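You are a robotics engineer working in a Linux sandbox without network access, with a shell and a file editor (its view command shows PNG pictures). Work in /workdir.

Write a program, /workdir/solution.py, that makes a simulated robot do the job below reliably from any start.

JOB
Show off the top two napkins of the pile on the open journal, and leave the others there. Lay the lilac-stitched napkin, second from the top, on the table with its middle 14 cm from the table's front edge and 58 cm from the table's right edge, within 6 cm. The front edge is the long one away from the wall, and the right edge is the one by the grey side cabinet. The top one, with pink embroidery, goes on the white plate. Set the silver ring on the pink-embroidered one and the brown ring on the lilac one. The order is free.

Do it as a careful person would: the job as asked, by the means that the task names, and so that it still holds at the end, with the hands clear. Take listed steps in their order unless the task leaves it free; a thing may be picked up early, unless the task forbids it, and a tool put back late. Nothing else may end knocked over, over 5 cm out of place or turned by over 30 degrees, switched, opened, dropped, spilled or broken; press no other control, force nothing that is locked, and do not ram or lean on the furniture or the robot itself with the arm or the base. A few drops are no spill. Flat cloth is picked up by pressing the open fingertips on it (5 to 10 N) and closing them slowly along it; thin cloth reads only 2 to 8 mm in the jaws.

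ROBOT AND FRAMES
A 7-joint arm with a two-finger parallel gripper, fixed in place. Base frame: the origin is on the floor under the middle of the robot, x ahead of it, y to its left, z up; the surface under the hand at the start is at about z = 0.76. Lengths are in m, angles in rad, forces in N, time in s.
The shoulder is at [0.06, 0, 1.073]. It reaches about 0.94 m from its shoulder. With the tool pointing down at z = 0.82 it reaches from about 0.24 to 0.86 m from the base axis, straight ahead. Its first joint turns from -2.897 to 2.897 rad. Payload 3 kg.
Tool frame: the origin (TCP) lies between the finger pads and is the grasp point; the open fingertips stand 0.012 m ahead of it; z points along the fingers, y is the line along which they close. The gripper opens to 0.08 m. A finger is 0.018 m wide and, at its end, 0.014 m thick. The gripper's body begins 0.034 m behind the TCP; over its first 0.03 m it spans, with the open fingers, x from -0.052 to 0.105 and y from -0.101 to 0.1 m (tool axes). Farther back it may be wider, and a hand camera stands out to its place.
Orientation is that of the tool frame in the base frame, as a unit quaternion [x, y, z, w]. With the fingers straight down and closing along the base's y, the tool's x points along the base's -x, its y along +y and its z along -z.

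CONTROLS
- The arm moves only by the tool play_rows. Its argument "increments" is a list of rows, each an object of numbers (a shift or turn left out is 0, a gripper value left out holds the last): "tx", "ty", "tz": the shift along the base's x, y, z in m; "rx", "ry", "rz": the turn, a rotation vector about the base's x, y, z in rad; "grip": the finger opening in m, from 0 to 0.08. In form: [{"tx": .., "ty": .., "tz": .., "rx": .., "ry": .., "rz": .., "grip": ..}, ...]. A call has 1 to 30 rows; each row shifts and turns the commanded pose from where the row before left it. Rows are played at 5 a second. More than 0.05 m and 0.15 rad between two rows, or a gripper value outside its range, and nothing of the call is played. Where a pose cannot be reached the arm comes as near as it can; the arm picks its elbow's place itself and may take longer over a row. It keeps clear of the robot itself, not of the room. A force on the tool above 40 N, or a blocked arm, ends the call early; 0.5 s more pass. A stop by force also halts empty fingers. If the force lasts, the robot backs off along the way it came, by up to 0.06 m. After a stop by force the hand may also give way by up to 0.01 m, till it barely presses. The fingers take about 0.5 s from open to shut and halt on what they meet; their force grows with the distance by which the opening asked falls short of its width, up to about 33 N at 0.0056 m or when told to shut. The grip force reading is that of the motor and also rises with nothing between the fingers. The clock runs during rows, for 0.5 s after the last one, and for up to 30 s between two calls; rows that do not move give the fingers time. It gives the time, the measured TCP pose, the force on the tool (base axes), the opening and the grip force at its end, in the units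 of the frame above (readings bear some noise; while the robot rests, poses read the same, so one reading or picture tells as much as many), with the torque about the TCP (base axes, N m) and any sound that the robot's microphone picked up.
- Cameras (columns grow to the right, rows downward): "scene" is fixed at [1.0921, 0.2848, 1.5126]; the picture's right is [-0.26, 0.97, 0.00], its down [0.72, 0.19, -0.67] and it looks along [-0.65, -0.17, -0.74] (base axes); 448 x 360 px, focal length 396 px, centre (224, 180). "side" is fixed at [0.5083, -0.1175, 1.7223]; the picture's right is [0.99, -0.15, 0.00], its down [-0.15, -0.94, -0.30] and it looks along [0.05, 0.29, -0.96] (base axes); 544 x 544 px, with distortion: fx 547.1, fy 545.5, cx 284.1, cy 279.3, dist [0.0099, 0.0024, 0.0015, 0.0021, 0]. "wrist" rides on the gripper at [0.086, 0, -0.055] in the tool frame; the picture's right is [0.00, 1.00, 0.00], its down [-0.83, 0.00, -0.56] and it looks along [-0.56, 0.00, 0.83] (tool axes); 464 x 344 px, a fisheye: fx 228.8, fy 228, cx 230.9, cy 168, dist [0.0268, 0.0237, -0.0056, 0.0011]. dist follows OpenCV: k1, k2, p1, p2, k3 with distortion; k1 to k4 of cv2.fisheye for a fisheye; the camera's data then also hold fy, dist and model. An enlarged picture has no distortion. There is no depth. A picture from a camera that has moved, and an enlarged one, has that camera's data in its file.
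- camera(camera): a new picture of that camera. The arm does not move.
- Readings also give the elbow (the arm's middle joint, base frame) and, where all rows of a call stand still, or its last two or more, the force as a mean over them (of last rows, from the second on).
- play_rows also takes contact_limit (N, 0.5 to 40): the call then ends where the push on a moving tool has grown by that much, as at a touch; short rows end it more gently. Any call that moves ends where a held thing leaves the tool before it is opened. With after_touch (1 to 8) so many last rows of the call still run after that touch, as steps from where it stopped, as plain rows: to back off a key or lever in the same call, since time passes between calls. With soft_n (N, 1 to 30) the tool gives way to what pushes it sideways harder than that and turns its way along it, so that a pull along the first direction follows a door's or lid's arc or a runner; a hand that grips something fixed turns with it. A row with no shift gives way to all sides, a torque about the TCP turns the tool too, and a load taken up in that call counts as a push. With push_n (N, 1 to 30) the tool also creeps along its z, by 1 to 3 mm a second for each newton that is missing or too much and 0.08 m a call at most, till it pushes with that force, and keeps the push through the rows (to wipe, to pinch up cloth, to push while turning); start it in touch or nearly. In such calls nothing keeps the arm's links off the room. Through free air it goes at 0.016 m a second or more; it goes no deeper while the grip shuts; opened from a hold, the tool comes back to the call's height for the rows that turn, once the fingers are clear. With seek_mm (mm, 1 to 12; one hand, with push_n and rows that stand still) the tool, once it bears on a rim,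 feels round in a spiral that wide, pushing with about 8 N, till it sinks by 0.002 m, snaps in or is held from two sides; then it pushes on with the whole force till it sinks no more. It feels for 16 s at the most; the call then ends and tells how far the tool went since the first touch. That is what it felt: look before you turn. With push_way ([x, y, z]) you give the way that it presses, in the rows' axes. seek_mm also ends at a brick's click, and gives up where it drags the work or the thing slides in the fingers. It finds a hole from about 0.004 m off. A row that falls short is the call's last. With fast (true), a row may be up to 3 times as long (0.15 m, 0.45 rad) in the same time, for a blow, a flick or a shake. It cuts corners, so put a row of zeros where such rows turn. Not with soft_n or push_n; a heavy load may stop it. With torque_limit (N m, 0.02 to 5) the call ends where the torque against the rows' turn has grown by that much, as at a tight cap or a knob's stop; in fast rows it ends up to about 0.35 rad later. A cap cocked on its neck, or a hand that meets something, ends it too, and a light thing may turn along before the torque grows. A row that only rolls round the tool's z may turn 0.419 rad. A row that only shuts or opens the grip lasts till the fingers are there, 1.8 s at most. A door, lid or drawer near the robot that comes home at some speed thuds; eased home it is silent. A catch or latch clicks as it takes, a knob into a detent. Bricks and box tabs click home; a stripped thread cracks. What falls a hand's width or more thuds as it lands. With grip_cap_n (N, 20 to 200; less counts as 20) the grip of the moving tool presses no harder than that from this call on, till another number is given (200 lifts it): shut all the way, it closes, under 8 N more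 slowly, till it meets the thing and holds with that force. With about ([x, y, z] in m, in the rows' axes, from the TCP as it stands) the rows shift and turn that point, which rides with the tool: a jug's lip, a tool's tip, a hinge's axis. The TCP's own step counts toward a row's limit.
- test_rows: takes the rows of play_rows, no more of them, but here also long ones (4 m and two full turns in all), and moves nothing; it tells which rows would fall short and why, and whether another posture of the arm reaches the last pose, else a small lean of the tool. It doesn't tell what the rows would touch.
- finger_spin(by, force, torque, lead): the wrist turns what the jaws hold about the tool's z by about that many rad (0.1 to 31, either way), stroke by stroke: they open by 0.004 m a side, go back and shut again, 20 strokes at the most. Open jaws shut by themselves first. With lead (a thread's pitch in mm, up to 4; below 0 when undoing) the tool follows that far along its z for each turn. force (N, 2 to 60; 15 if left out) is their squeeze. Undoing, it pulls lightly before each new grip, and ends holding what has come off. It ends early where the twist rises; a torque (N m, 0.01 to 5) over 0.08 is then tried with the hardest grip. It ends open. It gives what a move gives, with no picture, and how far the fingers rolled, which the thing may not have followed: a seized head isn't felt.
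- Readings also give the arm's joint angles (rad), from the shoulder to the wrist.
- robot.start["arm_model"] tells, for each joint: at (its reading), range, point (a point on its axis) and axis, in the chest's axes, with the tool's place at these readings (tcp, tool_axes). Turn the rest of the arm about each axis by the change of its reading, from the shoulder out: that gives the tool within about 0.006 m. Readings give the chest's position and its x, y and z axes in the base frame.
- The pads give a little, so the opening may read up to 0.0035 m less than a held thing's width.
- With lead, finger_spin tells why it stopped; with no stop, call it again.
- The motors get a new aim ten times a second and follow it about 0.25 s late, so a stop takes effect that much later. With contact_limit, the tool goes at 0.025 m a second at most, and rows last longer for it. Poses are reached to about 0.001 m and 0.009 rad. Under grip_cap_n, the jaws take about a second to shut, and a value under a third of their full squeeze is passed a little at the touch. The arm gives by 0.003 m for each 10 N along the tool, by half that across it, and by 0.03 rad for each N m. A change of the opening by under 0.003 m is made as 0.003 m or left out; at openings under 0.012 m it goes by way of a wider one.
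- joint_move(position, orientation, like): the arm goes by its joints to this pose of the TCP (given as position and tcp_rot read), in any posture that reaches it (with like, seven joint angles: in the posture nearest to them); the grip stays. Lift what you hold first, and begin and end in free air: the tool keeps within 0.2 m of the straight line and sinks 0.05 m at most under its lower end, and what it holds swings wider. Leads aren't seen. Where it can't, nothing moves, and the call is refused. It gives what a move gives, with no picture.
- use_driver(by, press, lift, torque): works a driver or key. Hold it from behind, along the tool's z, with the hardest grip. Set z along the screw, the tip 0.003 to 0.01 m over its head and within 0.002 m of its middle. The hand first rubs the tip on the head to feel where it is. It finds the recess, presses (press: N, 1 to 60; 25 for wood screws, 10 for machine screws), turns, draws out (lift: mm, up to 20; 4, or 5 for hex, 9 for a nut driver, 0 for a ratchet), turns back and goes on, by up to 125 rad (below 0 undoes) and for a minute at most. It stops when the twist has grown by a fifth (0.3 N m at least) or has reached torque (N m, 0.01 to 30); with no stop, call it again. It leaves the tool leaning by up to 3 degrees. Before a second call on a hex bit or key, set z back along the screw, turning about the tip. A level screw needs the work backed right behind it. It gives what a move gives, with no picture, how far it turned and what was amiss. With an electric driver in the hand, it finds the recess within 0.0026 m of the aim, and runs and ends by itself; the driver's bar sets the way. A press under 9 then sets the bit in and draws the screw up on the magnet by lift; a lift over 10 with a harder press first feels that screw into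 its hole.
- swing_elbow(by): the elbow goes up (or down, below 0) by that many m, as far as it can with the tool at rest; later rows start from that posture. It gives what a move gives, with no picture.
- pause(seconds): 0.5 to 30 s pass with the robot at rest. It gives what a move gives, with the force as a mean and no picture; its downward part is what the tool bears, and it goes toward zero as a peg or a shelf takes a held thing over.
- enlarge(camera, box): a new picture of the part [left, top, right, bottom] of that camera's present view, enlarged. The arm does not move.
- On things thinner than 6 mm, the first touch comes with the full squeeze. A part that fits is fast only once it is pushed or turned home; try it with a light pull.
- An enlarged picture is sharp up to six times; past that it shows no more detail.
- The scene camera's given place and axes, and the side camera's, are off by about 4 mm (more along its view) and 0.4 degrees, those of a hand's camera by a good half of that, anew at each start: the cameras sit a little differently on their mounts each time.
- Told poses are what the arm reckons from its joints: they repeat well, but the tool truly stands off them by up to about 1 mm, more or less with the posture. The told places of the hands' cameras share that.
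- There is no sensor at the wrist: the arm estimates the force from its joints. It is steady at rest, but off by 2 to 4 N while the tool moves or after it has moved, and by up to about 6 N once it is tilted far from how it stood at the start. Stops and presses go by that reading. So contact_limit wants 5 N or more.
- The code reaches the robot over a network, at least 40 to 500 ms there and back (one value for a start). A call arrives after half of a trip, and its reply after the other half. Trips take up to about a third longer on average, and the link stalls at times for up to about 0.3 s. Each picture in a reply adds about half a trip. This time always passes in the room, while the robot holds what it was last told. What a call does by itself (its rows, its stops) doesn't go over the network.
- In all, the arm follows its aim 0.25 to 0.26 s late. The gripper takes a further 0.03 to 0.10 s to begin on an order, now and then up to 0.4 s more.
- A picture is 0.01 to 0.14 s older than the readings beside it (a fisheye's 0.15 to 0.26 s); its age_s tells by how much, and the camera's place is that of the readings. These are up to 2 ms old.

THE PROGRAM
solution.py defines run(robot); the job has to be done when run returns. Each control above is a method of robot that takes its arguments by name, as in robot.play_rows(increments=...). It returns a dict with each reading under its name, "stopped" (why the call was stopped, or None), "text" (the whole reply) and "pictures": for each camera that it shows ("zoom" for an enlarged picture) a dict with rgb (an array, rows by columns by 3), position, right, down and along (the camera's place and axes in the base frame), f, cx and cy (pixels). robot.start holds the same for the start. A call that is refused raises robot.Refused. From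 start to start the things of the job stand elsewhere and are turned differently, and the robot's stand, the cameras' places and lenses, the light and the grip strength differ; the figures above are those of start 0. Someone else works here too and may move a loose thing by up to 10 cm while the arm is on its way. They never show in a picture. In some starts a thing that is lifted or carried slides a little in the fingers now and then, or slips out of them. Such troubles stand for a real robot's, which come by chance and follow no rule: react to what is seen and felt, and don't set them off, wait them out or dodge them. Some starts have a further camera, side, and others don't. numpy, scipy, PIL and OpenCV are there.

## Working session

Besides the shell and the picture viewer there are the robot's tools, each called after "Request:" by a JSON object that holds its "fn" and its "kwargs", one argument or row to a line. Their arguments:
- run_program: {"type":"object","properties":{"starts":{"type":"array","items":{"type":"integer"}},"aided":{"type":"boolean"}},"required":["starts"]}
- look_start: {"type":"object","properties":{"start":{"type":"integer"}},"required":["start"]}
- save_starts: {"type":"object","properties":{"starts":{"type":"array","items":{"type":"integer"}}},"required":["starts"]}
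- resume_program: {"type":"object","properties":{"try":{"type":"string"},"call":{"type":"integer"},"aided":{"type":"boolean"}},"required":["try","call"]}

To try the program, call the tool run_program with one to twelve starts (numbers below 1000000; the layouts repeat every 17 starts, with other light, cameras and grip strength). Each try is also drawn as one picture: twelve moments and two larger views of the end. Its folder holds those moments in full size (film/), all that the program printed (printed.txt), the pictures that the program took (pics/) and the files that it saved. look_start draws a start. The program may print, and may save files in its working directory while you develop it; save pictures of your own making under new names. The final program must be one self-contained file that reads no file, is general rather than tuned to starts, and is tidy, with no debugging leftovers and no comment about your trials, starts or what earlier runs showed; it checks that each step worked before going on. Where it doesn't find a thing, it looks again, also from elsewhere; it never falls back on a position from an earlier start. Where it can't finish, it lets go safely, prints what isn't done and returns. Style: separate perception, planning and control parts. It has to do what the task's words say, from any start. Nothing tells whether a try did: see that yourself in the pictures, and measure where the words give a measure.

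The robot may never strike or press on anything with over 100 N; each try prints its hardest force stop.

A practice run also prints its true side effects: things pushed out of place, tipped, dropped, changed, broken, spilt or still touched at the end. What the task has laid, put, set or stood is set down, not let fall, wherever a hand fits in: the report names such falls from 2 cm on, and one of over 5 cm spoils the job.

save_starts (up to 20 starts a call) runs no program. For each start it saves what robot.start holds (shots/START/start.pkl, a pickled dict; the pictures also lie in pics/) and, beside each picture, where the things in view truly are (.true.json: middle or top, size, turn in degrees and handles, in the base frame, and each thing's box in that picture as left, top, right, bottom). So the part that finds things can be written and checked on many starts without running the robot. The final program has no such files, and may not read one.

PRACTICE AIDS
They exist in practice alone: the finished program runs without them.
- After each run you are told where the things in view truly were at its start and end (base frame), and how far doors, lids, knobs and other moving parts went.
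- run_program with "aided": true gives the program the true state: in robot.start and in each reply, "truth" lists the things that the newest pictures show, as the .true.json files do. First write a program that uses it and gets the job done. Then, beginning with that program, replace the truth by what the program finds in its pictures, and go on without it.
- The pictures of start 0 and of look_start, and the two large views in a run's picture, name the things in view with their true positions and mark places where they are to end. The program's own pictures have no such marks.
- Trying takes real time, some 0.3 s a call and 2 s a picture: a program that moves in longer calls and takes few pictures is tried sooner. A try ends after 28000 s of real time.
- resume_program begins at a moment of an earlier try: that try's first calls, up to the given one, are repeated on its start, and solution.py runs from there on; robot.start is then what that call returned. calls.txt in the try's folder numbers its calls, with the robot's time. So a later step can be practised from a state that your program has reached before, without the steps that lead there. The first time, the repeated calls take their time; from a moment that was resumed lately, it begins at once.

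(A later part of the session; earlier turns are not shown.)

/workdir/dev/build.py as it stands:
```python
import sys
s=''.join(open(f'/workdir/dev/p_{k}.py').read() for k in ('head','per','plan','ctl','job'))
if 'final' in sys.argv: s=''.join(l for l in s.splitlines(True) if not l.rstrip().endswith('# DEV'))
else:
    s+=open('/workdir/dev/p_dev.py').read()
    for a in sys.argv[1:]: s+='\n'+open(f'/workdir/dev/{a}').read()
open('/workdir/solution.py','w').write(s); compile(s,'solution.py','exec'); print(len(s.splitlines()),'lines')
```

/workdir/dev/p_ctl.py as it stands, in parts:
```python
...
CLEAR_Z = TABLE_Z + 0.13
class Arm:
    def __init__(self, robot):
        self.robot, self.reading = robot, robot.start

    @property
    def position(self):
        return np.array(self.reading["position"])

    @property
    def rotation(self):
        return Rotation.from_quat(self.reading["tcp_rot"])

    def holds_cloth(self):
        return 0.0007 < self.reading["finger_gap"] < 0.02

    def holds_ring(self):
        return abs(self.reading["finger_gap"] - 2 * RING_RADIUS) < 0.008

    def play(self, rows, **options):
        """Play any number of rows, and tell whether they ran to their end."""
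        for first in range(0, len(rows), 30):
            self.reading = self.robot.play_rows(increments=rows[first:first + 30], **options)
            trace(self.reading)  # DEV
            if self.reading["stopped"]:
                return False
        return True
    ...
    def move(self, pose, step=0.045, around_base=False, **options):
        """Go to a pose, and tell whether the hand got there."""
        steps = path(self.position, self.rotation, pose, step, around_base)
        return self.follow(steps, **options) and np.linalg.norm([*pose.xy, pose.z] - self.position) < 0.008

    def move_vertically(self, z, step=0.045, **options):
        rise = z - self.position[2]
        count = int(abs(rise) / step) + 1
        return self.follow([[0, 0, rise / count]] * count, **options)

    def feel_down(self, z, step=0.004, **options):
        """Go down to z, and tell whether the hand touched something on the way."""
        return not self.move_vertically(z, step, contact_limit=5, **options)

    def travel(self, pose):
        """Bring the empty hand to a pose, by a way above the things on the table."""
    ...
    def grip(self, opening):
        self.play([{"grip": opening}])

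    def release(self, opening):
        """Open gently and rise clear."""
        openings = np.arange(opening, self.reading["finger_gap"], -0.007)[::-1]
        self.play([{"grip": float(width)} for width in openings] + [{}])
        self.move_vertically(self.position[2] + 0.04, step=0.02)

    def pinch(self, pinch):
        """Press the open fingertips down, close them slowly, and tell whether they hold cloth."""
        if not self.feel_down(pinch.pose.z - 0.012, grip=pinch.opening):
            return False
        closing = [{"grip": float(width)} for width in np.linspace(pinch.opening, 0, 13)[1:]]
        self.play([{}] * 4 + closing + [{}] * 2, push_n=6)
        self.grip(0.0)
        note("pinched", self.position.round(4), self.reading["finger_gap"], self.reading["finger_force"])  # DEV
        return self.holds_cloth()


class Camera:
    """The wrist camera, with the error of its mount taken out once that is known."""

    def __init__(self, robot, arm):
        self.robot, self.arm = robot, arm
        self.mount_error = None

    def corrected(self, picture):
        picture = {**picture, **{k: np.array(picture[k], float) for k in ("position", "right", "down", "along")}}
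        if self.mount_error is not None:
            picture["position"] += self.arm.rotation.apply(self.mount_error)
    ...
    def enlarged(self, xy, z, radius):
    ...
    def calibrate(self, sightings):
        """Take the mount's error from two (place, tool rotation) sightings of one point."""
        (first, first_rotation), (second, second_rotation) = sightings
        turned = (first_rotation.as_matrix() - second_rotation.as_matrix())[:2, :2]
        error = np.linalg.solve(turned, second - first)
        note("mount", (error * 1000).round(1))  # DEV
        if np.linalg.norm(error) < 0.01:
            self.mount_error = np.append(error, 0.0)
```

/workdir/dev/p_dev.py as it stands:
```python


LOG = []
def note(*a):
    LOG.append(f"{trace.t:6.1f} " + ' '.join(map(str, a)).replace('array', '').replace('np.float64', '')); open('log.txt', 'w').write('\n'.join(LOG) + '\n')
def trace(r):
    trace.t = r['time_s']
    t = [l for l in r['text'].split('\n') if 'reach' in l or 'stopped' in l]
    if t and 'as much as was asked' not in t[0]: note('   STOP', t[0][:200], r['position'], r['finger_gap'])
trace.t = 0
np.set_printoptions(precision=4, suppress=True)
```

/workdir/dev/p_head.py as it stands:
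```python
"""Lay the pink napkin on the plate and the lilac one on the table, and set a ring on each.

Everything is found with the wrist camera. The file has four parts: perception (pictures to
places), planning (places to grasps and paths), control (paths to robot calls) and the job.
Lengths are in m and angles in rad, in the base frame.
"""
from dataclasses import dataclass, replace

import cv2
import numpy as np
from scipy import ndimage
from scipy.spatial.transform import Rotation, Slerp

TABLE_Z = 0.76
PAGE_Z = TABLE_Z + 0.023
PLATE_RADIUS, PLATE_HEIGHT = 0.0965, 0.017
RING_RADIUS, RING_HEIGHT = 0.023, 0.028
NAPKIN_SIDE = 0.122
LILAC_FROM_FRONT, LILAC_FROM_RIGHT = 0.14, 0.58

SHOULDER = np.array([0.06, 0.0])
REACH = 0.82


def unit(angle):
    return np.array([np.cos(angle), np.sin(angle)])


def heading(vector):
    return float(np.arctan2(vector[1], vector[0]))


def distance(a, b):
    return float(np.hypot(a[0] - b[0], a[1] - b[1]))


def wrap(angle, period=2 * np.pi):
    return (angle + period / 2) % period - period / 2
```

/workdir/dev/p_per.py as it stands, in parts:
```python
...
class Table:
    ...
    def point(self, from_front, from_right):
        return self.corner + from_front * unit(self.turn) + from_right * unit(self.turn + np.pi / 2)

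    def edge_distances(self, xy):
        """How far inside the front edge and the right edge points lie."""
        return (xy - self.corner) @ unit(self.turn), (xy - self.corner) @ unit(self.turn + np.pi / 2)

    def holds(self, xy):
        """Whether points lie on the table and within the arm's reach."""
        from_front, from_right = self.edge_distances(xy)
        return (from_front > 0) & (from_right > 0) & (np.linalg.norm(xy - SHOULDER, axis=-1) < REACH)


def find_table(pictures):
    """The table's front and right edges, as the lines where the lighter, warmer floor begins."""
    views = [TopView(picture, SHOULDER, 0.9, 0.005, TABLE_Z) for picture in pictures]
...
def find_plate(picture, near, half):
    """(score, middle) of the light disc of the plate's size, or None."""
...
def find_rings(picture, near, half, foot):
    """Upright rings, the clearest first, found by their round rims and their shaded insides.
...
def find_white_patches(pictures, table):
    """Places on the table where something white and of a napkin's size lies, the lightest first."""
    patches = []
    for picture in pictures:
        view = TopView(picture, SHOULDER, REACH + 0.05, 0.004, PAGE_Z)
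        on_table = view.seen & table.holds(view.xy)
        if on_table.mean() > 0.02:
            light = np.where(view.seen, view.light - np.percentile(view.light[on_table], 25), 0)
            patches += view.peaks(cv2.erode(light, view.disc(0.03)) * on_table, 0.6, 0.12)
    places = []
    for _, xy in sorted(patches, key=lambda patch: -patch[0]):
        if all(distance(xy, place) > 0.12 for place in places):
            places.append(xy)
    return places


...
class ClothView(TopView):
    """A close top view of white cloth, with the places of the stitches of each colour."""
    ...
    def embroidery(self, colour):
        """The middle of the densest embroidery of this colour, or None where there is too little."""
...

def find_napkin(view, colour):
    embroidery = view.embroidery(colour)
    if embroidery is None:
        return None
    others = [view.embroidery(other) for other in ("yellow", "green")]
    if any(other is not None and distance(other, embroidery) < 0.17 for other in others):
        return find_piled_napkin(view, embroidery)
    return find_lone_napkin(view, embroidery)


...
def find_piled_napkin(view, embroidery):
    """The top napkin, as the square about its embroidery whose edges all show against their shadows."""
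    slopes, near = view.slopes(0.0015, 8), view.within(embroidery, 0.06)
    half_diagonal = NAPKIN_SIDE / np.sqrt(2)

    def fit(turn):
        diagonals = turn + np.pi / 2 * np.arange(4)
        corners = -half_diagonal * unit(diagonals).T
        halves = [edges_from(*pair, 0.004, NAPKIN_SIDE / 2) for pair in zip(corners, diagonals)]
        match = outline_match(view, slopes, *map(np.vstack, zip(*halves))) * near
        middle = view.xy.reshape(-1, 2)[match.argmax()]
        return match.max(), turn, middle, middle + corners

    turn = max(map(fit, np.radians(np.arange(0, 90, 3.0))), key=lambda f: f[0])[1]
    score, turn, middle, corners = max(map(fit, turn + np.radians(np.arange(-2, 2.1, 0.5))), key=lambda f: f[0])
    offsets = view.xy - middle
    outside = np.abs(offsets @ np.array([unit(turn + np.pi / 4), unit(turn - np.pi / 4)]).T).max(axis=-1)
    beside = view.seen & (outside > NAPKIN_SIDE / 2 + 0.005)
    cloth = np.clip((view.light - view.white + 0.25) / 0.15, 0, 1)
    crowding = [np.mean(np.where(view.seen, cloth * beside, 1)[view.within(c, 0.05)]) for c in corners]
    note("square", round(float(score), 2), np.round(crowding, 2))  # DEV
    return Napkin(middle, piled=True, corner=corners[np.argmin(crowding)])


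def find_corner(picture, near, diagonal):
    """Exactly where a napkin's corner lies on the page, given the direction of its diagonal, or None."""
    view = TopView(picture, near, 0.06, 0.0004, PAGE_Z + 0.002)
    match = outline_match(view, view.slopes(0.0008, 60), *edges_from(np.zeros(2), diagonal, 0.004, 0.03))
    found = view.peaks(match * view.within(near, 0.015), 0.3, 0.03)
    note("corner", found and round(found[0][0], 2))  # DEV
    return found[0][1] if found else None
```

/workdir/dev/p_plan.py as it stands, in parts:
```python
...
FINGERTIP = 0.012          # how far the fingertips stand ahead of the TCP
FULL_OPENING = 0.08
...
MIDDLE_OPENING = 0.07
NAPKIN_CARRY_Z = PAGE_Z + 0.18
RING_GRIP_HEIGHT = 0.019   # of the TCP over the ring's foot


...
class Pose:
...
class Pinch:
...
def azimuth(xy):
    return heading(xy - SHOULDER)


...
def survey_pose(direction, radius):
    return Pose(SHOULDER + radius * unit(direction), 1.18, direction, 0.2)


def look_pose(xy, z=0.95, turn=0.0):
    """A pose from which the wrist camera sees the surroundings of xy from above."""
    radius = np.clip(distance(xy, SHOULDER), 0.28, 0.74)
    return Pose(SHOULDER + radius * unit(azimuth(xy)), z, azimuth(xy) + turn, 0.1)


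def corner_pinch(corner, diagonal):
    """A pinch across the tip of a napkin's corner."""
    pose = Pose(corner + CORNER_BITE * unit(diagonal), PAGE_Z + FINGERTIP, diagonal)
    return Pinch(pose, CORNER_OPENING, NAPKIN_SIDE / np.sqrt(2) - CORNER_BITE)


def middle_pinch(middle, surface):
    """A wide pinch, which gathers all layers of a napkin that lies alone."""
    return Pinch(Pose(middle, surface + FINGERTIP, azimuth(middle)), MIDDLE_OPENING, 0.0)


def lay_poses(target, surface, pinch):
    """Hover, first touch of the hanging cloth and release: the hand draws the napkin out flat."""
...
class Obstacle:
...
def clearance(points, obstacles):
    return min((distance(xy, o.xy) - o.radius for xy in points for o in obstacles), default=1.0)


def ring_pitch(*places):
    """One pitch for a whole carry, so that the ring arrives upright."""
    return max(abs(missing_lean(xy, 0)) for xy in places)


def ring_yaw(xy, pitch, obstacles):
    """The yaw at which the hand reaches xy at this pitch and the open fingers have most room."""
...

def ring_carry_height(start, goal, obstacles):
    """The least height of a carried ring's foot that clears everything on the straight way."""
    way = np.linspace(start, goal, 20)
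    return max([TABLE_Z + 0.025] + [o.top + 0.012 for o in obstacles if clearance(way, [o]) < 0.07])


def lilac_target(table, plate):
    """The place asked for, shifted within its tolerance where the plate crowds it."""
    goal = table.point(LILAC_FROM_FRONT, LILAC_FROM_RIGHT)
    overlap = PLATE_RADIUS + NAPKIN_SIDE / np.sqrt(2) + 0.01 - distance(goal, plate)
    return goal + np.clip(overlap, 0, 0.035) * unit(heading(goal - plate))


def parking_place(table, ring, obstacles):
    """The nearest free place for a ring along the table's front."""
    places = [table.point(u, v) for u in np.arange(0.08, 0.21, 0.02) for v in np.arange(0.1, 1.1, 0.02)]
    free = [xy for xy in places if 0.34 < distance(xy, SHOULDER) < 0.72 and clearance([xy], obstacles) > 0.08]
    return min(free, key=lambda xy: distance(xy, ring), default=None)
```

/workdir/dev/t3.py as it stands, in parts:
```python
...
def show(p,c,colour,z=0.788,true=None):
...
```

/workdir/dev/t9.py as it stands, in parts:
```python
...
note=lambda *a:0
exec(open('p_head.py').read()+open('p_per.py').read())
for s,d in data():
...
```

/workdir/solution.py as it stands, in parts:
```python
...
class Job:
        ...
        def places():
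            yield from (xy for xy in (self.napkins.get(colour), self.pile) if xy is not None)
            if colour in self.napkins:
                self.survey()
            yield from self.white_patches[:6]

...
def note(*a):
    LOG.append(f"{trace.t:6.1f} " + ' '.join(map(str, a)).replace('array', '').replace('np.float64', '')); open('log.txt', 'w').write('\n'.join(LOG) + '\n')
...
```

```bash
cd /workdir/dev; cp p_job.py old_job.py; python3 - <<'E'
import re
def sub(f,a,b):
    s=open(f).read(); assert s.count(a)==1,(f,a,s.count(a)); open(f,'w').write(s.replace(a,b))
sub('p_head.py','''PAGE_Z = TABLE_Z + 0.023
''','''PAGE_Z = TABLE_Z + 0.023
BARE_DEPTH = 0.33  # of the free strip along the table's front; the journal lies behind it
''')
sub('p_head.py','''PLATE_RADIUS, PLATE_HEIGHT = 0.0965, 0.017''','''PLATE_RADIUS, PLATE_HEIGHT, PLATE_FLOOR = 0.0965, 0.017, 0.005''')
sub('p_head.py','''NAPKIN_SIDE = 0.122
LILAC''','''NAPKIN_SIDE, NAPKIN_THICKNESS = 0.122, 0.004
NAPKIN_RADIUS = NAPKIN_SIDE / np.sqrt(2)

RING_FOR = {"pink": "silver", "lilac": "brown"}
LEFT_ON_PILE = ("blue", "green", "yellow")
LILAC''')
sub('p_per.py','''    half_diagonal = NAPKIN_SIDE / np.sqrt(2)
''','')
sub('p_per.py','-half_diagonal *','-NAPKIN_RADIUS *')
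sub('p_per.py','''        return (from_front > 0) & (from_right > 0) & (np.linalg.norm(xy - SHOULDER, axis=-1) < REACH)
''','''        return (from_front > 0) & (from_right > 0) & (np.linalg.norm(xy - SHOULDER, axis=-1) < REACH)

    def is_bare(self, xy):
        return self.holds(xy) and self.edge_distances(xy)[0] < BARE_DEPTH
''')
sub('p_per.py','''    score, turn, middle, corners = max(map(fit, turn + np.radians(np.arange(-2, 2.1, 0.5))), key=lambda f: f[0])
''','''    score, turn, middle, corners = max(map(fit, turn + np.radians(np.arange(-2, 2.1, 0.5))), key=lambda f: f[0])
    if score < 0.4:
        return None
''')
s=open('p_plan.py').read().replace('NAPKIN_SIDE / np.sqrt(2)','NAPKIN_RADIUS'); open('p_plan.py','w').write(s)
sub('p_plan.py','''RING_GRIP_HEIGHT = 0.019   # of the TCP over the ring's foot
''','''RING_GRIP_LOW = 0.019      # height of the TCP over a ring's foot
RING_GRIP_HIGH = 0.024     # the same where the fingertips have to stay clear of cloth
''')
sub('p_plan.py','''def middle_pinch(middle, surface):
    """A wide pinch, which gathers all layers of a napkin that lies alone."""
    return Pinch(Pose(middle, surface + FINGERTIP, azimuth(middle)), MIDDLE_OPENING, 0.0)
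''','''def middle_pinch(middle):
    """A wide pinch, which gathers all layers of a napkin that lies alone."""
    return Pinch(Pose(middle, PAGE_Z + FINGERTIP, azimuth(middle)), MIDDLE_OPENING, 0.0)
''')
sub('p_plan.py','def look_pose(xy, z=0.95, turn=0.0):','def look_pose(xy, z, turn):')
sub('p_ctl.py','''    def holds_cloth(self):
        return 0.0007 < self.reading["finger_gap"] < 0.02

    def holds_ring(self):
        return abs(self.reading["finger_gap"] - 2 * RING_RADIUS) < 0.008
''','''    @property
    def yaw(self):
        return heading(self.rotation.apply([-1, 0, 0]))

    @property
    def gap(self):
        return self.reading["finger_gap"]

    def holds_cloth(self):
        return 0.0007 < self.gap < 0.02

    def holds_ring(self):
        return 0.02 < self.gap < 2 * RING_RADIUS + 0.004
''')
s=open('p_ctl.py').read()
a=s.index('    def release(self'); b=s.index('class Camera')
s=s[:a]+'''    def release(self, opening):
        """Open gently and rise clear."""
        if self.gap < opening - 0.012:
            self.play([{"grip": float(width)} for width in np.linspace(self.gap + 0.01, opening, 3)] + [{}])
        self.move_vertically(self.position[2] + 0.04, step=0.02)

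    def pinch(self, opening):
        """Press the open fingertips down, close them slowly, and tell whether they hold cloth."""
        if not self.feel_down(TABLE_Z + FINGERTIP - 0.008, grip=opening):
            return False
        for _ in range(3):
            closing = [{"grip": float(width)} for width in np.linspace(self.gap, 0, round(self.gap / 0.005) + 2)[1:]]
            if self.play([{}] * 4 + closing + [{}] * 2, push_n=6):
                break
        self.grip(0.0)
        note("pinched", self.position.round(4), self.gap, self.reading["finger_force"])  # DEV
        return self.holds_cloth()

    def withdraw(self):
        """Set down whatever is still held, and lift the open hand clear."""
        if self.holds_ring() or self.holds_cloth():
            self.feel_down(TABLE_Z + FINGERTIP + 0.003)
            self.release(0.07)
        self.move_vertically(max(self.position[2], CLEAR_Z + 0.15), grip=FULL_OPENING)


'''+s[b:]
s=s.replace("round(self.gap / 0.005) + 2)","max(2, round(self.gap / 0.005) + 1))")
open('p_ctl.py','w').write(s)
E
cat > p_job.py <<'E'


# -------------------------------------------------------------------------------------- job

ATTEMPTS = 8


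class Unfinished(Exception):
    """A step that cannot be completed."""


class Scene:
    """Where things were last seen or let go, and the looking that keeps this up to date."""

    def __init__(self, arm, camera):
        self.arm, self.camera = arm, camera
        self.table = self.plate = self.pile = None
        self.rings, self.napkins = {}, {}
        self.ring_sightings, self.white_patches = [], []

    def floor_at(self, xy):
        """About how high the table, the plate or the journal is at xy."""
        if self.plate is not None and distance(xy, self.plate) < PLATE_RADIUS:
            return TABLE_Z + PLATE_FLOOR
        return TABLE_Z if self.table.edge_distances(xy)[0] < BARE_DEPTH else PAGE_Z

    def foot_at(self, xy):
        """About how high a ring stands at xy."""
        on_cloth = any(distance(xy, middle) < NAPKIN_RADIUS + RING_RADIUS for middle in self.napkins.values())
        return self.floor_at(xy) + NAPKIN_THICKNESS * on_cloth

    def obstacles(self, without):
        things = {kind: Obstacle(xy, RING_RADIUS, self.foot_at(xy) + RING_HEIGHT) for kind, xy in self.rings.items()}
        things.update({colour: Obstacle(xy, NAPKIN_RADIUS, self.floor_at(xy) + 0.02)
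                       for colour, xy in self.napkins.items()})
        if self.plate is not None:
            things["plate"] = Obstacle(self.plate, PLATE_RADIUS, TABLE_Z + PLATE_HEIGHT)
        return [thing for name, thing in things.items() if name != without]

    def survey(self):
        """Look over the table from high up, and from further places while something is missing."""
        directions = np.radians([-30, 10, 50, 90])
        if azimuth(self.arm.position[:2]) > directions.mean():
            directions = directions[::-1]
        rounds = [[survey_pose(d, 0.4) for d in directions],
                  [survey_pose(d, 0.6) for d in np.radians([110, 70, 30, -10, -50, -90])]]
        pictures = []
        for poses in rounds:
            for pose in poses:
                self.arm.travel(pose)
                pictures.append(self.camera.picture())
            self.table = self.table or find_table(pictures)
            if self.table and self.take_stock(pictures):
                return
        if not self.table:
            raise Unfinished("the table's edges were not found")

    def take_stock(self, pictures):
        """Note where the survey's pictures show things, and tell whether they show them all."""
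        plates = [find_plate(picture, SHOULDER, REACH) for picture in pictures]
        plates = [plate for plate in plates if plate and self.table.holds(plate[1])]
        if plates:
            self.plate = max(plates, key=lambda plate: plate[0])[1]
        rings = [ring for picture in pictures for ring in find_rings(picture, SHOULDER, REACH, TABLE_Z)]
        self.ring_sightings = sorted((r for r in rings if self.table.is_bare(r.xy)), key=lambda r: -r.score)
        for ring in self.ring_sightings:
            if ring.kind:
                self.rings.setdefault(ring.kind, ring.xy)
        self.white_patches = find_white_patches(pictures, self.table)
        note("stock", self.table, self.plate, self.rings)  # DEV
        return bool(plates and self.white_patches) and len(self.rings) == len(RING_FOR)

    def look_around(self, likely_places):
        """Bring the camera over each likely place: from above, then from the side, then after a new survey."""
        for survey_first in (False, True):
            if survey_first:
                self.survey()
            for z, turn in ((0.95, 0.0), (1.03, 1.5)):
                for xy in distinct(likely_places(), 0.05)[:5]:
                    self.arm.travel(look_pose(xy, z, turn))
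                    yield xy

    def close_picture(self, xy):
        return self.camera.enlarged(xy, self.foot_at(xy) + 0.005, 0.15)

    def kind_of(self, ring):
        """Which ring this is: by its colour on the dark table, on white by where the rings were before."""
        if self.foot_at(ring.xy) == TABLE_Z:
            return ring.kind
        near = [kind for kind, xy in self.rings.items() if distance(xy, ring.xy) < 0.15]
        return min(near, key=lambda kind: distance(self.rings[kind], ring.xy), default=ring.kind)

    def note_rings(self, picture, xy):
        """Note and return the places of the rings that a close picture shows."""
        seen = {}
        for ring in find_rings(picture, xy, 0.15, self.foot_at(xy)):
            kind = self.table.is_bare(ring.xy) and self.kind_of(ring)
            if kind:
                seen.setdefault(kind, ring.xy)
        self.rings.update(seen)
        note("rings", {k: v.round(3) for k, v in seen.items()})  # DEV
        return seen

    def locate_plate(self):
        for xy in self.look_around(lambda: [self.plate]):
            if self.note_plate():
                return
        raise Unfinished("the plate was not found")

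    def note_plate(self):
        """Look for the plate from where the hand is, and tell whether it shows."""
        found = find_plate(self.camera.picture(), self.plate, 0.15)
        note("plate", found)  # DEV
        if found:
            self.plate = found[1]
        return bool(found)

    def locate_ring(self, kind):
        def likely_places():
            return [self.rings.get(kind)] + [r.xy for r in sorted(self.ring_sightings, key=lambda r: r.kind != kind)]

        for xy in self.look_around(likely_places):
            if kind in self.note_rings(self.close_picture(xy), xy):
                return self.rings[kind]
        raise Unfinished(f"the {kind} ring was not found")

    def locate_napkin(self, colour):
        """A napkin, and the rings that show beside it or on it."""
        def look_at(xy):
            picture = self.close_picture(xy)
            return find_napkin(ClothView(picture, xy, self.floor_at(xy) + 0.006), colour), picture

        for xy in self.look_around(lambda: [self.napkins.get(colour), self.pile, *self.white_patches]):
            napkin, picture = look_at(xy)
            if napkin and distance(napkin.middle, xy) > 0.06:
                self.arm.travel(look_pose(napkin.middle))
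                napkin, picture = look_at(napkin.middle)
            note("napkin", colour, xy.round(3), napkin)  # DEV
            if napkin:
                self.napkins[colour] = napkin.middle
                self.pile = napkin.middle if napkin.piled else self.pile
                return napkin, self.note_rings(picture, napkin.middle)
        raise Unfinished(f"the {colour} napkin was not found")

    def locate_corner(self, corner, diagonal):
        """Measure a piled napkin's corner from almost straight above it; None where it does not show.

        The first time it is measured from two sides, which gives the error of the camera's mount.
        """
        calibrating = self.camera.mount_error is None
        sightings = []
        for yaw in (diagonal + np.pi / 2, diagonal) if calibrating else (diagonal,):
            self.arm.travel(Pose(corner + 0.055 * unit(yaw), CLEAR_Z, yaw))
            corner = find_corner(self.camera.enlarged(corner, PAGE_Z, 0.05), corner, diagonal)
            if corner is None:
                return None
            sightings.append((corner, self.arm.rotation))
        return self.camera.calibrate(sightings) if calibrating else corner

    def check_pile(self):
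        missing = set(LEFT_ON_PILE)
        for xy in self.look_around(lambda: [self.pile]):
            view = ClothView(self.close_picture(xy), xy, PAGE_Z + 0.006)
            note("pile", {k: round(len(p) * .64) for k, p in view.stitches.items()})  # DEV
            missing = {colour for colour in missing if view.embroidery(colour) is None}
            if not missing:
                return
        raise Unfinished(f"not seen on the pile: {', '.join(sorted(missing))}")


class Job:
    def __init__(self, robot):
        self.arm = Arm(robot)
        self.camera = Camera(robot, self.arm)
        self.scene = Scene(self.arm, self.camera)

    def set_place(self, colour):
        """Do the next step that a look shows to be needed, till the napkin lies in place under its ring."""
        kind = RING_FOR[colour]
        for _ in range(ATTEMPTS):
            napkin, rings = self.scene.locate_napkin(colour)
            if not self.lies_in_place(colour, napkin):
                lacking = f"the {colour} napkin is not in its place"
                self.make_room(colour, napkin)
                self.lay_napkin(colour, napkin)
            elif kind not in rings or distance(rings[kind], napkin.middle) > 0.03:
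                lacking = f"the {kind} ring is not on the {colour} napkin"
                self.move_ring(kind, napkin.middle)
            else:
                return
        raise Unfinished(lacking)

    def lies_in_place(self, colour, napkin):
        if napkin.piled:
            return False
        if colour == "pink":
            self.scene.locate_plate()
            return distance(napkin.middle, self.scene.plate) < 0.04
        return distance(napkin.middle, self.scene.table.point(LILAC_FROM_FRONT, LILAC_FROM_RIGHT)) < 0.045

    def napkin_target(self, colour):
        return self.scene.plate if colour == "pink" else lilac_target(self.scene.table, self.scene.plate)

    def make_room(self, colour, napkin):
        """Look at the place where a napkin goes, and put aside any ring that stands there or on the napkin."""
        if colour == "pink":
            self.scene.locate_plate()
        target = self.napkin_target(colour)
        needed = [Obstacle(xy, NAPKIN_RADIUS, TABLE_Z) for xy in (target, napkin.middle)]
        for _ in range(ATTEMPTS):
            self.arm.travel(look_pose(target))
            self.scene.note_rings(self.scene.close_picture(target), target)
            in_the_way = [kind for kind, xy in self.scene.rings.items() if clearance([xy], needed) < RING_RADIUS + 0.02]
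            if not in_the_way:
                return
            kind = in_the_way[0]
            aside = parking_place(self.scene.table, self.scene.rings[kind], self.scene.obstacles(kind) + needed)
            if aside is not None:
                self.move_ring(kind, aside)
        raise Unfinished(f"a ring is in the way of the {colour} napkin")

    # Napkins

    def lay_napkin(self, colour, napkin):
        pinch = self.reach_for_corner(napkin) if napkin.piled else self.reach_for_middle(napkin)
        if pinch and self.arm.pinch(pinch.opening):
            self.carry_napkin(colour, pinch)
            self.scene.napkins[colour] = self.arm.position[:2] + pinch.body * unit(self.arm.yaw)
        self.arm.release(0.055)

    def reach_for_corner(self, napkin):
        """Bring the fingers over the free corner of the pile's top napkin; None where it is not there."""
        diagonal = heading(napkin.middle - napkin.corner)
        corner = self.scene.locate_corner(napkin.corner, diagonal)
        if corner is None:
            return None
        pinch = corner_pinch(corner, diagonal)
        arrived = self.arm.move(replace(pinch.pose, z=pinch.pose.z + 0.025), step=0.03)
        seen = find_corner(self.camera.picture(), corner, diagonal)
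        note("corner at", corner.round(4), "hover", seen if seen is None else ((seen - corner) * 1000).round(1))  # DEV
        return pinch if arrived and seen is not None and distance(seen, corner) < 0.007 else None

    def reach_for_middle(self, napkin):
        pinch = middle_pinch(napkin.middle)
        self.arm.travel(replace(pinch.pose, z=pinch.pose.z + 0.03))
        return pinch

    def carry_napkin(self, colour, pinch):
        """Peel the pinched napkin up, take it to its place and lay it out; stop where it is lost."""
        def go(pose, **options):
            return self.arm.move(pose, **options) and self.arm.holds_cloth()

        def poses():
            return lay_poses(self.napkin_target(colour), TABLE_Z + PLATE_HEIGHT * (colour == "pink"), pinch)

        ahead = pinch.body * unit(pinch.pose.yaw)
        if (go(replace(pinch.pose, xy=pinch.pose.xy + 0.3 * ahead, z=pinch.pose.z + 0.07), step=0.015)
                and go(replace(pinch.pose, xy=pinch.pose.xy + 0.8 * ahead, z=NAPKIN_CARRY_Z), step=0.02)
                and go(poses()[0], step=0.035, around_base=True)):
            if colour == "pink":
                self.scene.note_plate()
            _, first_touch, drawn_out, _ = poses()
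            if go(first_touch, step=0.02):
                go(drawn_out, step=0.015)
        if self.arm.holds_cloth():
            self.arm.feel_down(poses()[-1].z)

    # Rings

    def move_ring(self, kind, goal):
        """Carry a ring to `goal`, finding and taking it anew where it has been moved or has slipped out."""
        before = None
        for _ in range(ATTEMPTS):
            xy = self.scene.locate_ring(kind)
            unmoved, before = before is not None and distance(xy, before) < 0.005, xy
            foot, obstacles = self.scene.foot_at(xy), self.scene.obstacles(kind)
            grasp = ring_grasp(xy, foot, ring_pitch(xy, goal), obstacles)
            self.arm.travel(replace(grasp, z=foot + RING_HEIGHT + FINGERTIP + 0.014))
            if not (unmoved or self.ring_is_under_hand(xy, foot)):
                continue
            arrived = self.take_ring(grasp) and self.carry_ring(kind, ring_delivery(grasp, foot, goal, obstacles))
            self.arm.release(0.07)
            if arrived:
                return
        raise Unfinished(f"the {kind} ring could not be moved")

    def ring_is_under_hand(self, xy, foot):
        return any(distance(ring.xy, xy) < 0.012 for ring in find_rings(self.camera.picture(), xy, 0.05, foot))

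    def take_ring(self, grasp):
        """Lower the open fingers round a ring, shut them, and tell whether they hold it."""
        if self.arm.feel_down(grasp.z):
            if self.arm.position[2] > grasp.z + 0.012:
                return False
            self.arm.move_vertically(self.arm.position[2] + 0.003)
        self.arm.grip(0.0)
        note("ring gap", self.arm.position.round(4), self.arm.gap, self.arm.reading["finger_force"])  # DEV
        return self.arm.holds_ring()

    def carry_ring(self, kind, above):
        """Carry the held ring low to a pose and set it down; tell whether it stayed in the fingers."""
        arrived = (self.arm.move_vertically(above.z, step=0.015) and self.arm.holds_ring()
                   and self.arm.move(above, step=0.025))
        if self.arm.holds_ring():
            self.arm.feel_down(TABLE_Z + RING_GRIP_LOW - 0.004, step=0.0025)
        note("ring down", self.arm.position.round(4), self.arm.gap, self.arm.reading["contact_force"])  # DEV
        self.scene.rings[kind] = self.arm.position[:2]
        return arrived and self.arm.holds_ring()


def run(robot):
    job = Job(robot)

    def attempt(step, *arguments):
        try:
            step(*arguments)
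            return True
        except (Unfinished, robot.Refused) as reason:
            print("Not done:", reason)
            job.arm.withdraw()
            return False

    if attempt(job.scene.survey):
        pink_done = attempt(job.set_place, "pink")
        lilac_done = attempt(job.set_place, "lilac")
        if pink_done and attempt(job.set_place, "pink") and attempt(job.scene.check_pile) and lilac_done:
            print("Done: both napkins lie in their places under their rings.")
    job.arm.withdraw()
E
python3 - <<'E'
def sub(f,a,b):
    s=open(f).read(); assert s.count(a)==1,(f,a,s.count(a)); open(f,'w').write(s.replace(a,b))
sub('p_plan.py','def look_pose(xy, z, turn):','def look_pose(xy, z=0.95, turn=0.0):')
sub('p_plan.py','''def ring_carry_height(start, goal, obstacles):
    """The least height of a carried ring's foot that clears everything on the straight way."""
    way = np.linspace(start, goal, 20)
    return max([TABLE_Z + 0.025] + [o.top + 0.012 for o in obstacles if clearance(way, [o]) < 0.07])
''','''def ring_grasp(xy, foot, pitch, obstacles):
    height = RING_GRIP_LOW if foot == TABLE_Z else RING_GRIP_HIGH
    return Pose(xy, foot + height, ring_yaw(xy, pitch, obstacles), pitch)


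def ring_delivery(grasp, foot, goal, obstacles):
    """The pose over `goal`, just so high that the ring clears everything on the straight way there."""
    way = np.linspace(grasp.xy, goal, 20)
    carried_foot = max([foot + 0.022] + [o.top + 0.012 for o in obstacles if clearance(way, [o]) < 0.07])
    beside_goal = [o for o in obstacles if distance(o.xy, goal) > o.radius]
    return Pose(goal, grasp.z + carried_foot - foot, ring_yaw(goal, grasp.pitch, beside_goal), grasp.pitch)
''')
sub('p_plan.py','''    overlap = PLATE_RADIUS''','''    if plate is None:
        return goal
    overlap = PLATE_RADIUS''')
sub('p_ctl.py','''        """Take the mount's error from two (place, tool rotation) sightings of one point."""''','''        """Take the mount's error from two (place, tool rotation) sightings of a point; return its true place."""''')
sub('p_ctl.py','''        if np.linalg.norm(error) < 0.01:
            self.mount_error = np.append(error, 0.0)
''','''        if np.linalg.norm(error) > 0.01:
            return None
        self.mount_error = np.append(error, 0.0)
        return second + second_rotation.apply(self.mount_error)[:2]
''')
sub('p_head.py','''def wrap(angle, period=2 * np.pi):
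    return (angle + period / 2) % period - period / 2
''','''def wrap(angle):
    return (angle + np.pi) % (2 * np.pi) - np.pi


def distinct(places, spacing):
    """The places in their order, without the unknown ones and those close to an earlier one."""
    kept = []
    for xy in places:
        if xy is not None and all(distance(xy, other) > spacing for other in kept):
            kept.append(xy)
    return kept
''')
sub('p_per.py','''    places = []
    for _, xy in sorted(patches, key=lambda patch: -patch[0]):
        if all(distance(xy, place) > 0.12 for place in places):
            places.append(xy)
    return places
''','''    return distinct((xy for _, xy in sorted(patches, key=lambda patch: -patch[0])), 0.12)
''')
sub('p_job.py','''        for xy in self.look_around(lambda: [self.plate]):
            if self.note_plate''','''        for _ in self.look_around(lambda: [self.plate]):
            if self.note_plate''')
E
grep -n "wrap(" p_*.py | grep -v "def wrap"; cd ..; python3 dev/build.py; python3 -m pyflakes solution.py 2>&1 | head
```

```text
p_ctl.py:79:            like=[azimuth(pose.xy), 0.0, 0.0, 2.0, 0.0, 1.2, wrap(azimuth(pose.xy) - pose.yaw + 0.9) - 0.9])
p_per.py:227:        self.stitches = {colour: self.xy[tinted & (np.abs(wrap(np.angle(tint) - hue)) < 0.42)]
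p_plan.py:36:    return azimuth(xy) + 0.9 + wrap(yaw - azimuth(xy) - 0.9)
1009 lines
python3.13: No module named pyflakes
```

```bash
cd /workdir/dev; python3 - <<'E'
def sub(f,a,b):
    s=open(f).read(); assert s.count(a)==1,(f,a,s.count(a)); open(f,'w').write(s.replace(a,b))
sub('p_per.py','''def find_napkin(view, colour):
    embroidery = view.embroidery(colour)
    if embroidery is None:
        return None
    others = [view.embroidery(other) for other in ("yellow", "green")]
    if any(other is not None and distance(other, embroidery) < 0.17 for other in others):
''','''def find_napkin(view, colour, table):
    embroidery = view.embroidery(colour)
    if embroidery is None:
        return None
    others = [xy for xy in map(view.embroidery, LEFT_ON_PILE) if xy is not None and not table.is_bare(xy)]
    if any(distance(xy, embroidery) < 0.17 for xy in others):
''')
sub('p_job.py','''self.floor_at(xy) + 0.006), colour), picture''','''self.floor_at(xy) + 0.006), colour, self.table), picture''')
E
cd ..; python3 dev/build.py
```

```text
1009 lines
```

Request:
{"fn": "run_program", "kwargs": {
  "starts": [1,11,206,207]
}}

```text
start 1: the program ran to its end; ended at 228 s after 188 calls; force stops 0; side effects: none; picture: runs/011_start1/film.png
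truly, at the start (base frame, m): pink stitched napkin middle [0.707, 0.151, 0.791], its own corners [[0.62, 0.151, 0.783], [0.623, 0.147, 0.785], [0.626, 0.149, 0.786], [0.624, 0.152, 0.786]], 27% lying open; white plate middle [0.396, 0.027, 0.768], turned -130.0 degrees; lilac stitched napkin middle [0.734, 0.173, 0.79], its own corners [[0.742, 0.259, 0.789], [0.737, 0.257, 0.79], [0.74, 0.254, 0.791], [0.742, 0.255, 0.791]], 27% lying open; table front strip top [0.395, 0.63, 0.76], turned -90.0 degrees; napkin ring middle [0.349, 0.549, 0.774], turned 116.0 degrees; napkin ring middle [0.311, 0.347, 0.774], turned 83.0 degrees; right clip lever middle [0.614, 0.07, 0.788], turned to -1.3 degrees (shut -29.0, open 20.0); binder clip middle [0.602, 0.061, 0.78], turned -52.0 degrees; yellow stitched napkin middle [0.765, 0.132, 0.788], its own corners [[0.733, 0.052, 0.783], [0.738, 0.052, 0.785], [0.736, 0.056, 0.786], [0.734, 0.056, 0.786]], 27% lying open; stained plastic board middle [0.777, 0.129, 0.767], turned -90.0 degrees; art journal middle [0.769, 0.166, 0.775], turned -90.0 degrees; green stitched napkin middle [0.779, 0.21, 0.786], its own corners [[0.804, 0.293, 0.783], [0.798, 0.292, 0.785], [0.801, 0.288, 0.786], [0.804, 0.288, 0.786]], 27% lying open; blue stitched napkin middle [0.816, 0.143, 0.785], its own corners [[0.9, 0.118, 0.783], [0.898, 0.124, 0.785], [0.894, 0.121, 0.786], [0.895, 0.119, 0.786]], 27% lying open
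truly, at the end (base frame, m): pink stitched napkin middle [0.397, 0.029, 0.769], its own corners [[0.398, -0.054, 0.774], [0.398, -0.051, 0.775], [0.397, -0.047, 0.781], [0.396, -0.047, 0.783]], 26% lying open; white plate middle [0.396, 0.027, 0.768], turned -130.0 degrees; lilac stitched napkin middle [0.377, 0.44, 0.764], its own corners [[0.399, 0.456, 0.76], [0.384, 0.445, 0.76], [0.37, 0.449, 0.76], [0.31, 0.482, 0.761]], 24% lying open; table front strip top [0.395, 0.63, 0.76], turned -90.0 degrees; napkin ring middle [0.402, 0.034, 0.782], turned 50.0 degrees; napkin ring middle [0.386, 0.436, 0.777], turned 80.0 degrees; yellow stitched napkin middle [0.766, 0.132, 0.788], its own corners [[0.734, 0.051, 0.783], [0.739, 0.052, 0.785], [0.737, 0.056, 0.786], [0.734, 0.056, 0.786]], 27% lying open; green stitched napkin middle [0.779, 0.21, 0.786], its own corners [[0.804, 0.293, 0.783], [0.799, 0.291, 0.785], [0.801, 0.288, 0.786], [0.804, 0.288, 0.786]], 27% lying open; art journal middle [0.77, 0.166, 0.775], turned -90.0 degrees; blue stitched napkin middle [0.817, 0.143, 0.785], its own corners [[0.901, 0.119, 0.783], [0.899, 0.124, 0.785], [0.895, 0.122, 0.786], [0.896, 0.119, 0.786]], 27% lying open; stained plastic board middle [0.777, 0.129, 0.767], turned -90.0 degrees; right clip lever middle [0.615, 0.07, 0.788], turned to -1.3 degrees (shut -29.0, open 20.0); glass work board middle [0.816, 0.251, 0.764], turned -90.0 degrees; binder clip middle [0.603, 0.061, 0.78], turned -52.0 degrees; napkin box lid middle [0.751, 0.394, 0.808], turned to -0.0 degrees (shut 0.0, open 150.0); journal cover middle [0.77, 0.375, 0.776], turned to -0.0 degrees (shut 180.0, open 0.0)
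truly, parts that move: right clip lever turns from -29 (shut) to 20 (open) degrees: -1.3 at the start, -1.3 to -0.7 on the way, -1.3 at the end; napkin box lid turns from 0 (shut) to 150 (open) degrees: -0 at the start, -0 to -0 on the way, -0 at the end; journal cover turns from 180 (shut) to 0 (open) degrees: -0 at the start, -0 to -0 on the way, -0 at the end; left clip lever turns from -29 (shut) to 20 (open) degrees: -1.4 at the start, -1.4 to -1.4 on the way, -1.4 at the end
Done: both napkins lie in their places under their rings.

start 11: the program ran to its end; ended at 216 s after 143 calls; force stops 3, the hardest at 40 N; side effects: none; picture: runs/011_start11/film.png
truly, at the start (base frame, m): pink stitched napkin middle [0.707, 0.151, 0.791], its own corners [[0.62, 0.151, 0.783], [0.623, 0.147, 0.785], [0.626, 0.149, 0.786], [0.624, 0.152, 0.786]], 27% lying open; white plate middle [0.351, 0.013, 0.768], turned 105.0 degrees; lilac stitched napkin middle [0.734, 0.173, 0.79], its own corners [[0.742, 0.259, 0.789], [0.737, 0.257, 0.79], [0.74, 0.254, 0.791], [0.742, 0.255, 0.791]], 27% lying open; table front strip top [0.395, 0.63, 0.76], turned -90.0 degrees; napkin ring middle [0.492, 0.278, 0.774], turned 54.0 degrees; napkin ring middle [0.296, 0.349, 0.774], turned -27.0 degrees; left clip lever middle [0.612, 0.448, 0.788], turned to -1.4 degrees (shut -29.0, open 20.0); binder clip middle [0.599, 0.456, 0.78], turned -123.0 degrees; napkin box lid middle [0.75, 0.393, 0.808], turned to -0.0 degrees (shut 0.0, open 150.0)
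truly, at the end (base frame, m): pink stitched napkin middle [0.354, 0.005, 0.77], its own corners [[0.406, -0.058, 0.776], [0.407, -0.052, 0.78], [0.404, -0.051, 0.787], [0.399, -0.053, 0.792]], 25% lying open; white plate middle [0.351, 0.013, 0.768], turned 105.0 degrees; lilac stitched napkin middle [0.39, 0.433, 0.765], its own corners [[0.383, 0.437, 0.76], [0.377, 0.436, 0.761], [0.357, 0.449, 0.762], [0.354, 0.456, 0.761]], 23% lying open; table front strip top [0.395, 0.63, 0.76], turned -90.0 degrees; napkin ring middle [0.356, 0.02, 0.784], turned 25.0 degrees; napkin ring middle [0.399, 0.428, 0.779], turned -29.0 degrees; yellow stitched napkin middle [0.766, 0.133, 0.788], its own corners [[0.734, 0.053, 0.783], [0.739, 0.053, 0.785], [0.737, 0.057, 0.786], [0.734, 0.057, 0.786]], 27% lying open; green stitched napkin middle [0.78, 0.211, 0.786], its own corners [[0.805, 0.294, 0.783], [0.799, 0.292, 0.785], [0.802, 0.289, 0.786], [0.805, 0.289, 0.786]], 27% lying open; art journal middle [0.77, 0.167, 0.775], turned -90.0 degrees; blue stitched napkin middle [0.817, 0.144, 0.785], its own corners [[0.901, 0.119, 0.783], [0.899, 0.125, 0.785], [0.895, 0.122, 0.786], [0.896, 0.12, 0.786]], 27% lying open; stained plastic board middle [0.777, 0.129, 0.767], turned -90.0 degrees; right clip lever middle [0.615, 0.072, 0.788], turned to -1.3 degrees (shut -29.0, open 20.0); glass work board middle [0.816, 0.251, 0.764], turned -90.0 degrees; binder clip middle [0.603, 0.062, 0.78], turned -52.0 degrees; napkin box lid middle [0.751, 0.395, 0.808], turned to -0.0 degrees (shut 0.0, open 150.0); journal cover middle [0.771, 0.376, 0.776], turned to -0.0 degrees (shut 180.0, open 0.0)
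truly, parts that move: left clip lever turns from -29 (shut) to 20 (open) degrees: -1.4 at the start, -1.4 to -1.4 on the way, -1.4 at the end; napkin box lid turns from 0 (shut) to 150 (open) degrees: -0 at the start, -0 to -0 on the way, -0 at the end; right clip lever turns from -29 (shut) to 20 (open) degrees: -1.3 at the start, -1.3 to -0.7 on the way, -1.3 at the end; journal cover turns from 180 (shut) to 0 (open) degrees: -0 at the start, -0 to -0 on the way, -0 at the end
Done: both napkins lie in their places under their rings.

start 206: the program ran to its end; ended at 254 s after 161 calls; force stops 0; side effects: none; picture: runs/011_start206/film.png
truly, at the start (base frame, m): pink stitched napkin middle [0.757, 0.151, 0.791], its own corners [[0.67, 0.151, 0.783], [0.673, 0.147, 0.785], [0.676, 0.149, 0.786], [0.674, 0.152, 0.786]], 27% lying open; white plate middle [0.413, -0.016, 0.768], turned -38.0 degrees; lilac stitched napkin middle [0.784, 0.173, 0.79], its own corners [[0.791, 0.259, 0.789], [0.787, 0.257, 0.79], [0.79, 0.254, 0.791], [0.792, 0.255, 0.791]], 27% lying open; table front strip top [0.445, 0.63, 0.76], turned -90.0 degrees; napkin ring middle [0.356, 0.295, 0.774], turned -173.0 degrees; napkin ring middle [0.528, 0.39, 0.774], turned 143.0 degrees
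truly, at the end (base frame, m): pink stitched napkin middle [0.413, -0.017, 0.77], its own corners [[0.39, -0.097, 0.774], [0.4, -0.096, 0.776], [0.398, -0.092, 0.786], [0.394, -0.09, 0.789]], 26% lying open; white plate middle [0.413, -0.016, 0.768], turned -38.0 degrees; lilac stitched napkin middle [0.439, 0.433, 0.765], its own corners [[0.459, 0.443, 0.76], [0.458, 0.443, 0.76], [0.437, 0.443, 0.76], [0.371, 0.483, 0.761]], 25% lying open; table front strip top [0.445, 0.63, 0.76], turned -90.0 degrees; napkin ring middle [0.414, -0.011, 0.783], turned 140.0 degrees; napkin ring middle [0.444, 0.433, 0.778], turned 152.0 degrees; yellow stitched napkin middle [0.816, 0.131, 0.788], its own corners [[0.784, 0.051, 0.783], [0.79, 0.052, 0.785], [0.787, 0.056, 0.786], [0.785, 0.055, 0.786]], 27% lying open; green stitched napkin middle [0.829, 0.209, 0.786], its own corners [[0.853, 0.292, 0.783], [0.848, 0.291, 0.785], [0.85, 0.287, 0.786], [0.853, 0.287, 0.786]], 27% lying open; art journal middle [0.82, 0.165, 0.775], turned -90.0 degrees; blue stitched napkin middle [0.867, 0.143, 0.785], its own corners [[0.951, 0.119, 0.783], [0.949, 0.124, 0.785], [0.945, 0.122, 0.786], [0.946, 0.119, 0.786]], 27% lying open; stained plastic board middle [0.827, 0.13, 0.767], turned -90.0 degrees; right clip lever middle [0.665, 0.069, 0.788], turned to -1.3 degrees (shut -29.0, open 20.0); glass work board middle [0.866, 0.251, 0.764], turned -90.0 degrees; binder clip middle [0.653, 0.06, 0.78], turned -52.0 degrees; napkin box lid middle [0.8, 0.394, 0.808], turned to -0.0 degrees (shut 0.0, open 150.0); journal cover middle [0.82, 0.374, 0.776], turned to -0.0 degrees (shut 180.0, open 0.0)
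truly, parts that move: right clip lever turns from -29 (shut) to 20 (open) degrees: -1.3 at the start, -1.3 to -0.7 on the way, -1.3 at the end; napkin box lid turns from 0 (shut) to 150 (open) degrees: -0 at the start, -0 to -0 on the way, -0 at the end; journal cover turns from 180 (shut) to 0 (open) degrees: -0 at the start, -0 to -0 on the way, -0 at the end; left clip lever turns from -29 (shut) to 20 (open) degrees: -1.4 at the start, -1.4 to -1.4 on the way, -1.4 at the end
Done: both napkins lie in their places under their rings.

start 207: the program ran to its end; ended at 174 s after 142 calls; force stops 1, the hardest at 40 N; side effects: none; picture: runs/011_start207/film.png
truly, at the start (base frame, m): pink stitched napkin middle [0.707, 0.101, 0.791], its own corners [[0.62, 0.101, 0.783], [0.623, 0.097, 0.785], [0.626, 0.099, 0.786], [0.624, 0.102, 0.786]], 27% lying open; white plate middle [0.402, -0.023, 0.768], turned -79.0 degrees; lilac stitched napkin middle [0.734, 0.123, 0.79], its own corners [[0.742, 0.209, 0.789], [0.737, 0.207, 0.79], [0.74, 0.204, 0.791], [0.742, 0.205, 0.791]], 27% lying open; table front strip top [0.395, 0.58, 0.76], turned -90.0 degrees; napkin ring middle [0.385, 0.171, 0.774], turned 169.0 degrees; napkin ring middle [0.511, 0.248, 0.774], turned 73.0 degrees; left clip lever middle [0.612, 0.398, 0.788], turned to -1.4 degrees (shut -29.0, open 20.0); binder clip middle [0.599, 0.406, 0.78], turned -123.0 degrees; right clip lever middle [0.614, 0.02, 0.788], turned to -1.3 degrees (shut -29.0, open 20.0); napkin box lid middle [0.75, 0.343, 0.808], turned to -0.0 degrees (shut 0.0, open 150.0); binder clip middle [0.602, 0.011, 0.78], turned -52.0 degrees; red stitched napkin middle [0.754, 0.345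, 0.786], its own corners [[0.68, 0.389, 0.786], [0.68, 0.386, 0.786], [0.684, 0.387, 0.788], [0.684, 0.39, 0.788]], 27% lying open; clear napkin box middle [0.754, 0.344, 0.795], turned -76.0 degrees; journal cover middle [0.77, 0.325, 0.776], turned to -0.0 degrees (shut 180.0, open 0.0); frosted plastic board middle [0.769, 0.359, 0.767], turned -90.0 degrees
truly, at the end (base frame, m): pink stitched napkin middle [0.406, -0.033, 0.769], its own corners [[0.377, -0.109, 0.778], [0.38, -0.107, 0.784], [0.379, -0.102, 0.786], [0.378, -0.103, 0.79]], 26% lying open; white plate middle [0.402, -0.023, 0.768], turned -79.0 degrees; lilac stitched napkin middle [0.389, 0.389, 0.764], its own corners [[0.367, 0.391, 0.761], [0.354, 0.402, 0.761], [0.333, 0.446, 0.761], [0.336, 0.446, 0.762]], 25% lying open; table front strip top [0.395, 0.58, 0.76], turned -90.0 degrees; napkin ring middle [0.41, -0.018, 0.782], turned 133.0 degrees; napkin ring middle [0.402, 0.382, 0.776], turned 93.0 degrees; yellow stitched napkin middle [0.766, 0.081, 0.788], its own corners [[0.734, 0.001, 0.783], [0.74, 0.002, 0.785], [0.737, 0.006, 0.786], [0.735, 0.005, 0.786]], 27% lying open; green stitched napkin middle [0.779, 0.159, 0.786], its own corners [[0.804, 0.242, 0.783], [0.798, 0.241, 0.785], [0.801, 0.237, 0.786], [0.804, 0.237, 0.786]], 27% lying open; art journal middle [0.77, 0.115, 0.775], turned -90.0 degrees; blue stitched napkin middle [0.817, 0.093, 0.785], its own corners [[0.901, 0.068, 0.783], [0.899, 0.074, 0.785], [0.895, 0.071, 0.786], [0.896, 0.069, 0.786]], 27% lying open; stained plastic board middle [0.777, 0.079, 0.767], turned -90.0 degrees; right clip lever middle [0.615, 0.019, 0.788], turned to -1.3 degrees (shut -29.0, open 20.0); glass work board middle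 [0.816, 0.201, 0.764], turned -90.0 degrees; binder clip middle [0.603, 0.01, 0.78], turned -52.0 degrees; napkin box lid middle [0.75, 0.343, 0.808], turned to -0.0 degrees (shut 0.0, open 150.0); journal cover middle [0.77, 0.324, 0.776], turned to -0.0 degrees (shut 180.0, open 0.0)
truly, parts that move: left clip lever turns from -29 (shut) to 20 (open) degrees: -1.4 at the start, -1.4 to -1.4 on the way, -1.4 at the end; right clip lever turns from -29 (shut) to 20 (open) degrees: -1.3 at the start, -1.3 to -0.7 on the way, -1.3 at the end; napkin box lid turns from 0 (shut) to 150 (open) degrees: -0 at the start, -0 to -0 on the way, -0 at the end; journal cover turns from 180 (shut) to 0 (open) degrees: -0 at the start, -0 to -0 on the way, -0 at the end
Done: both napkins lie in their places under their rings.
```

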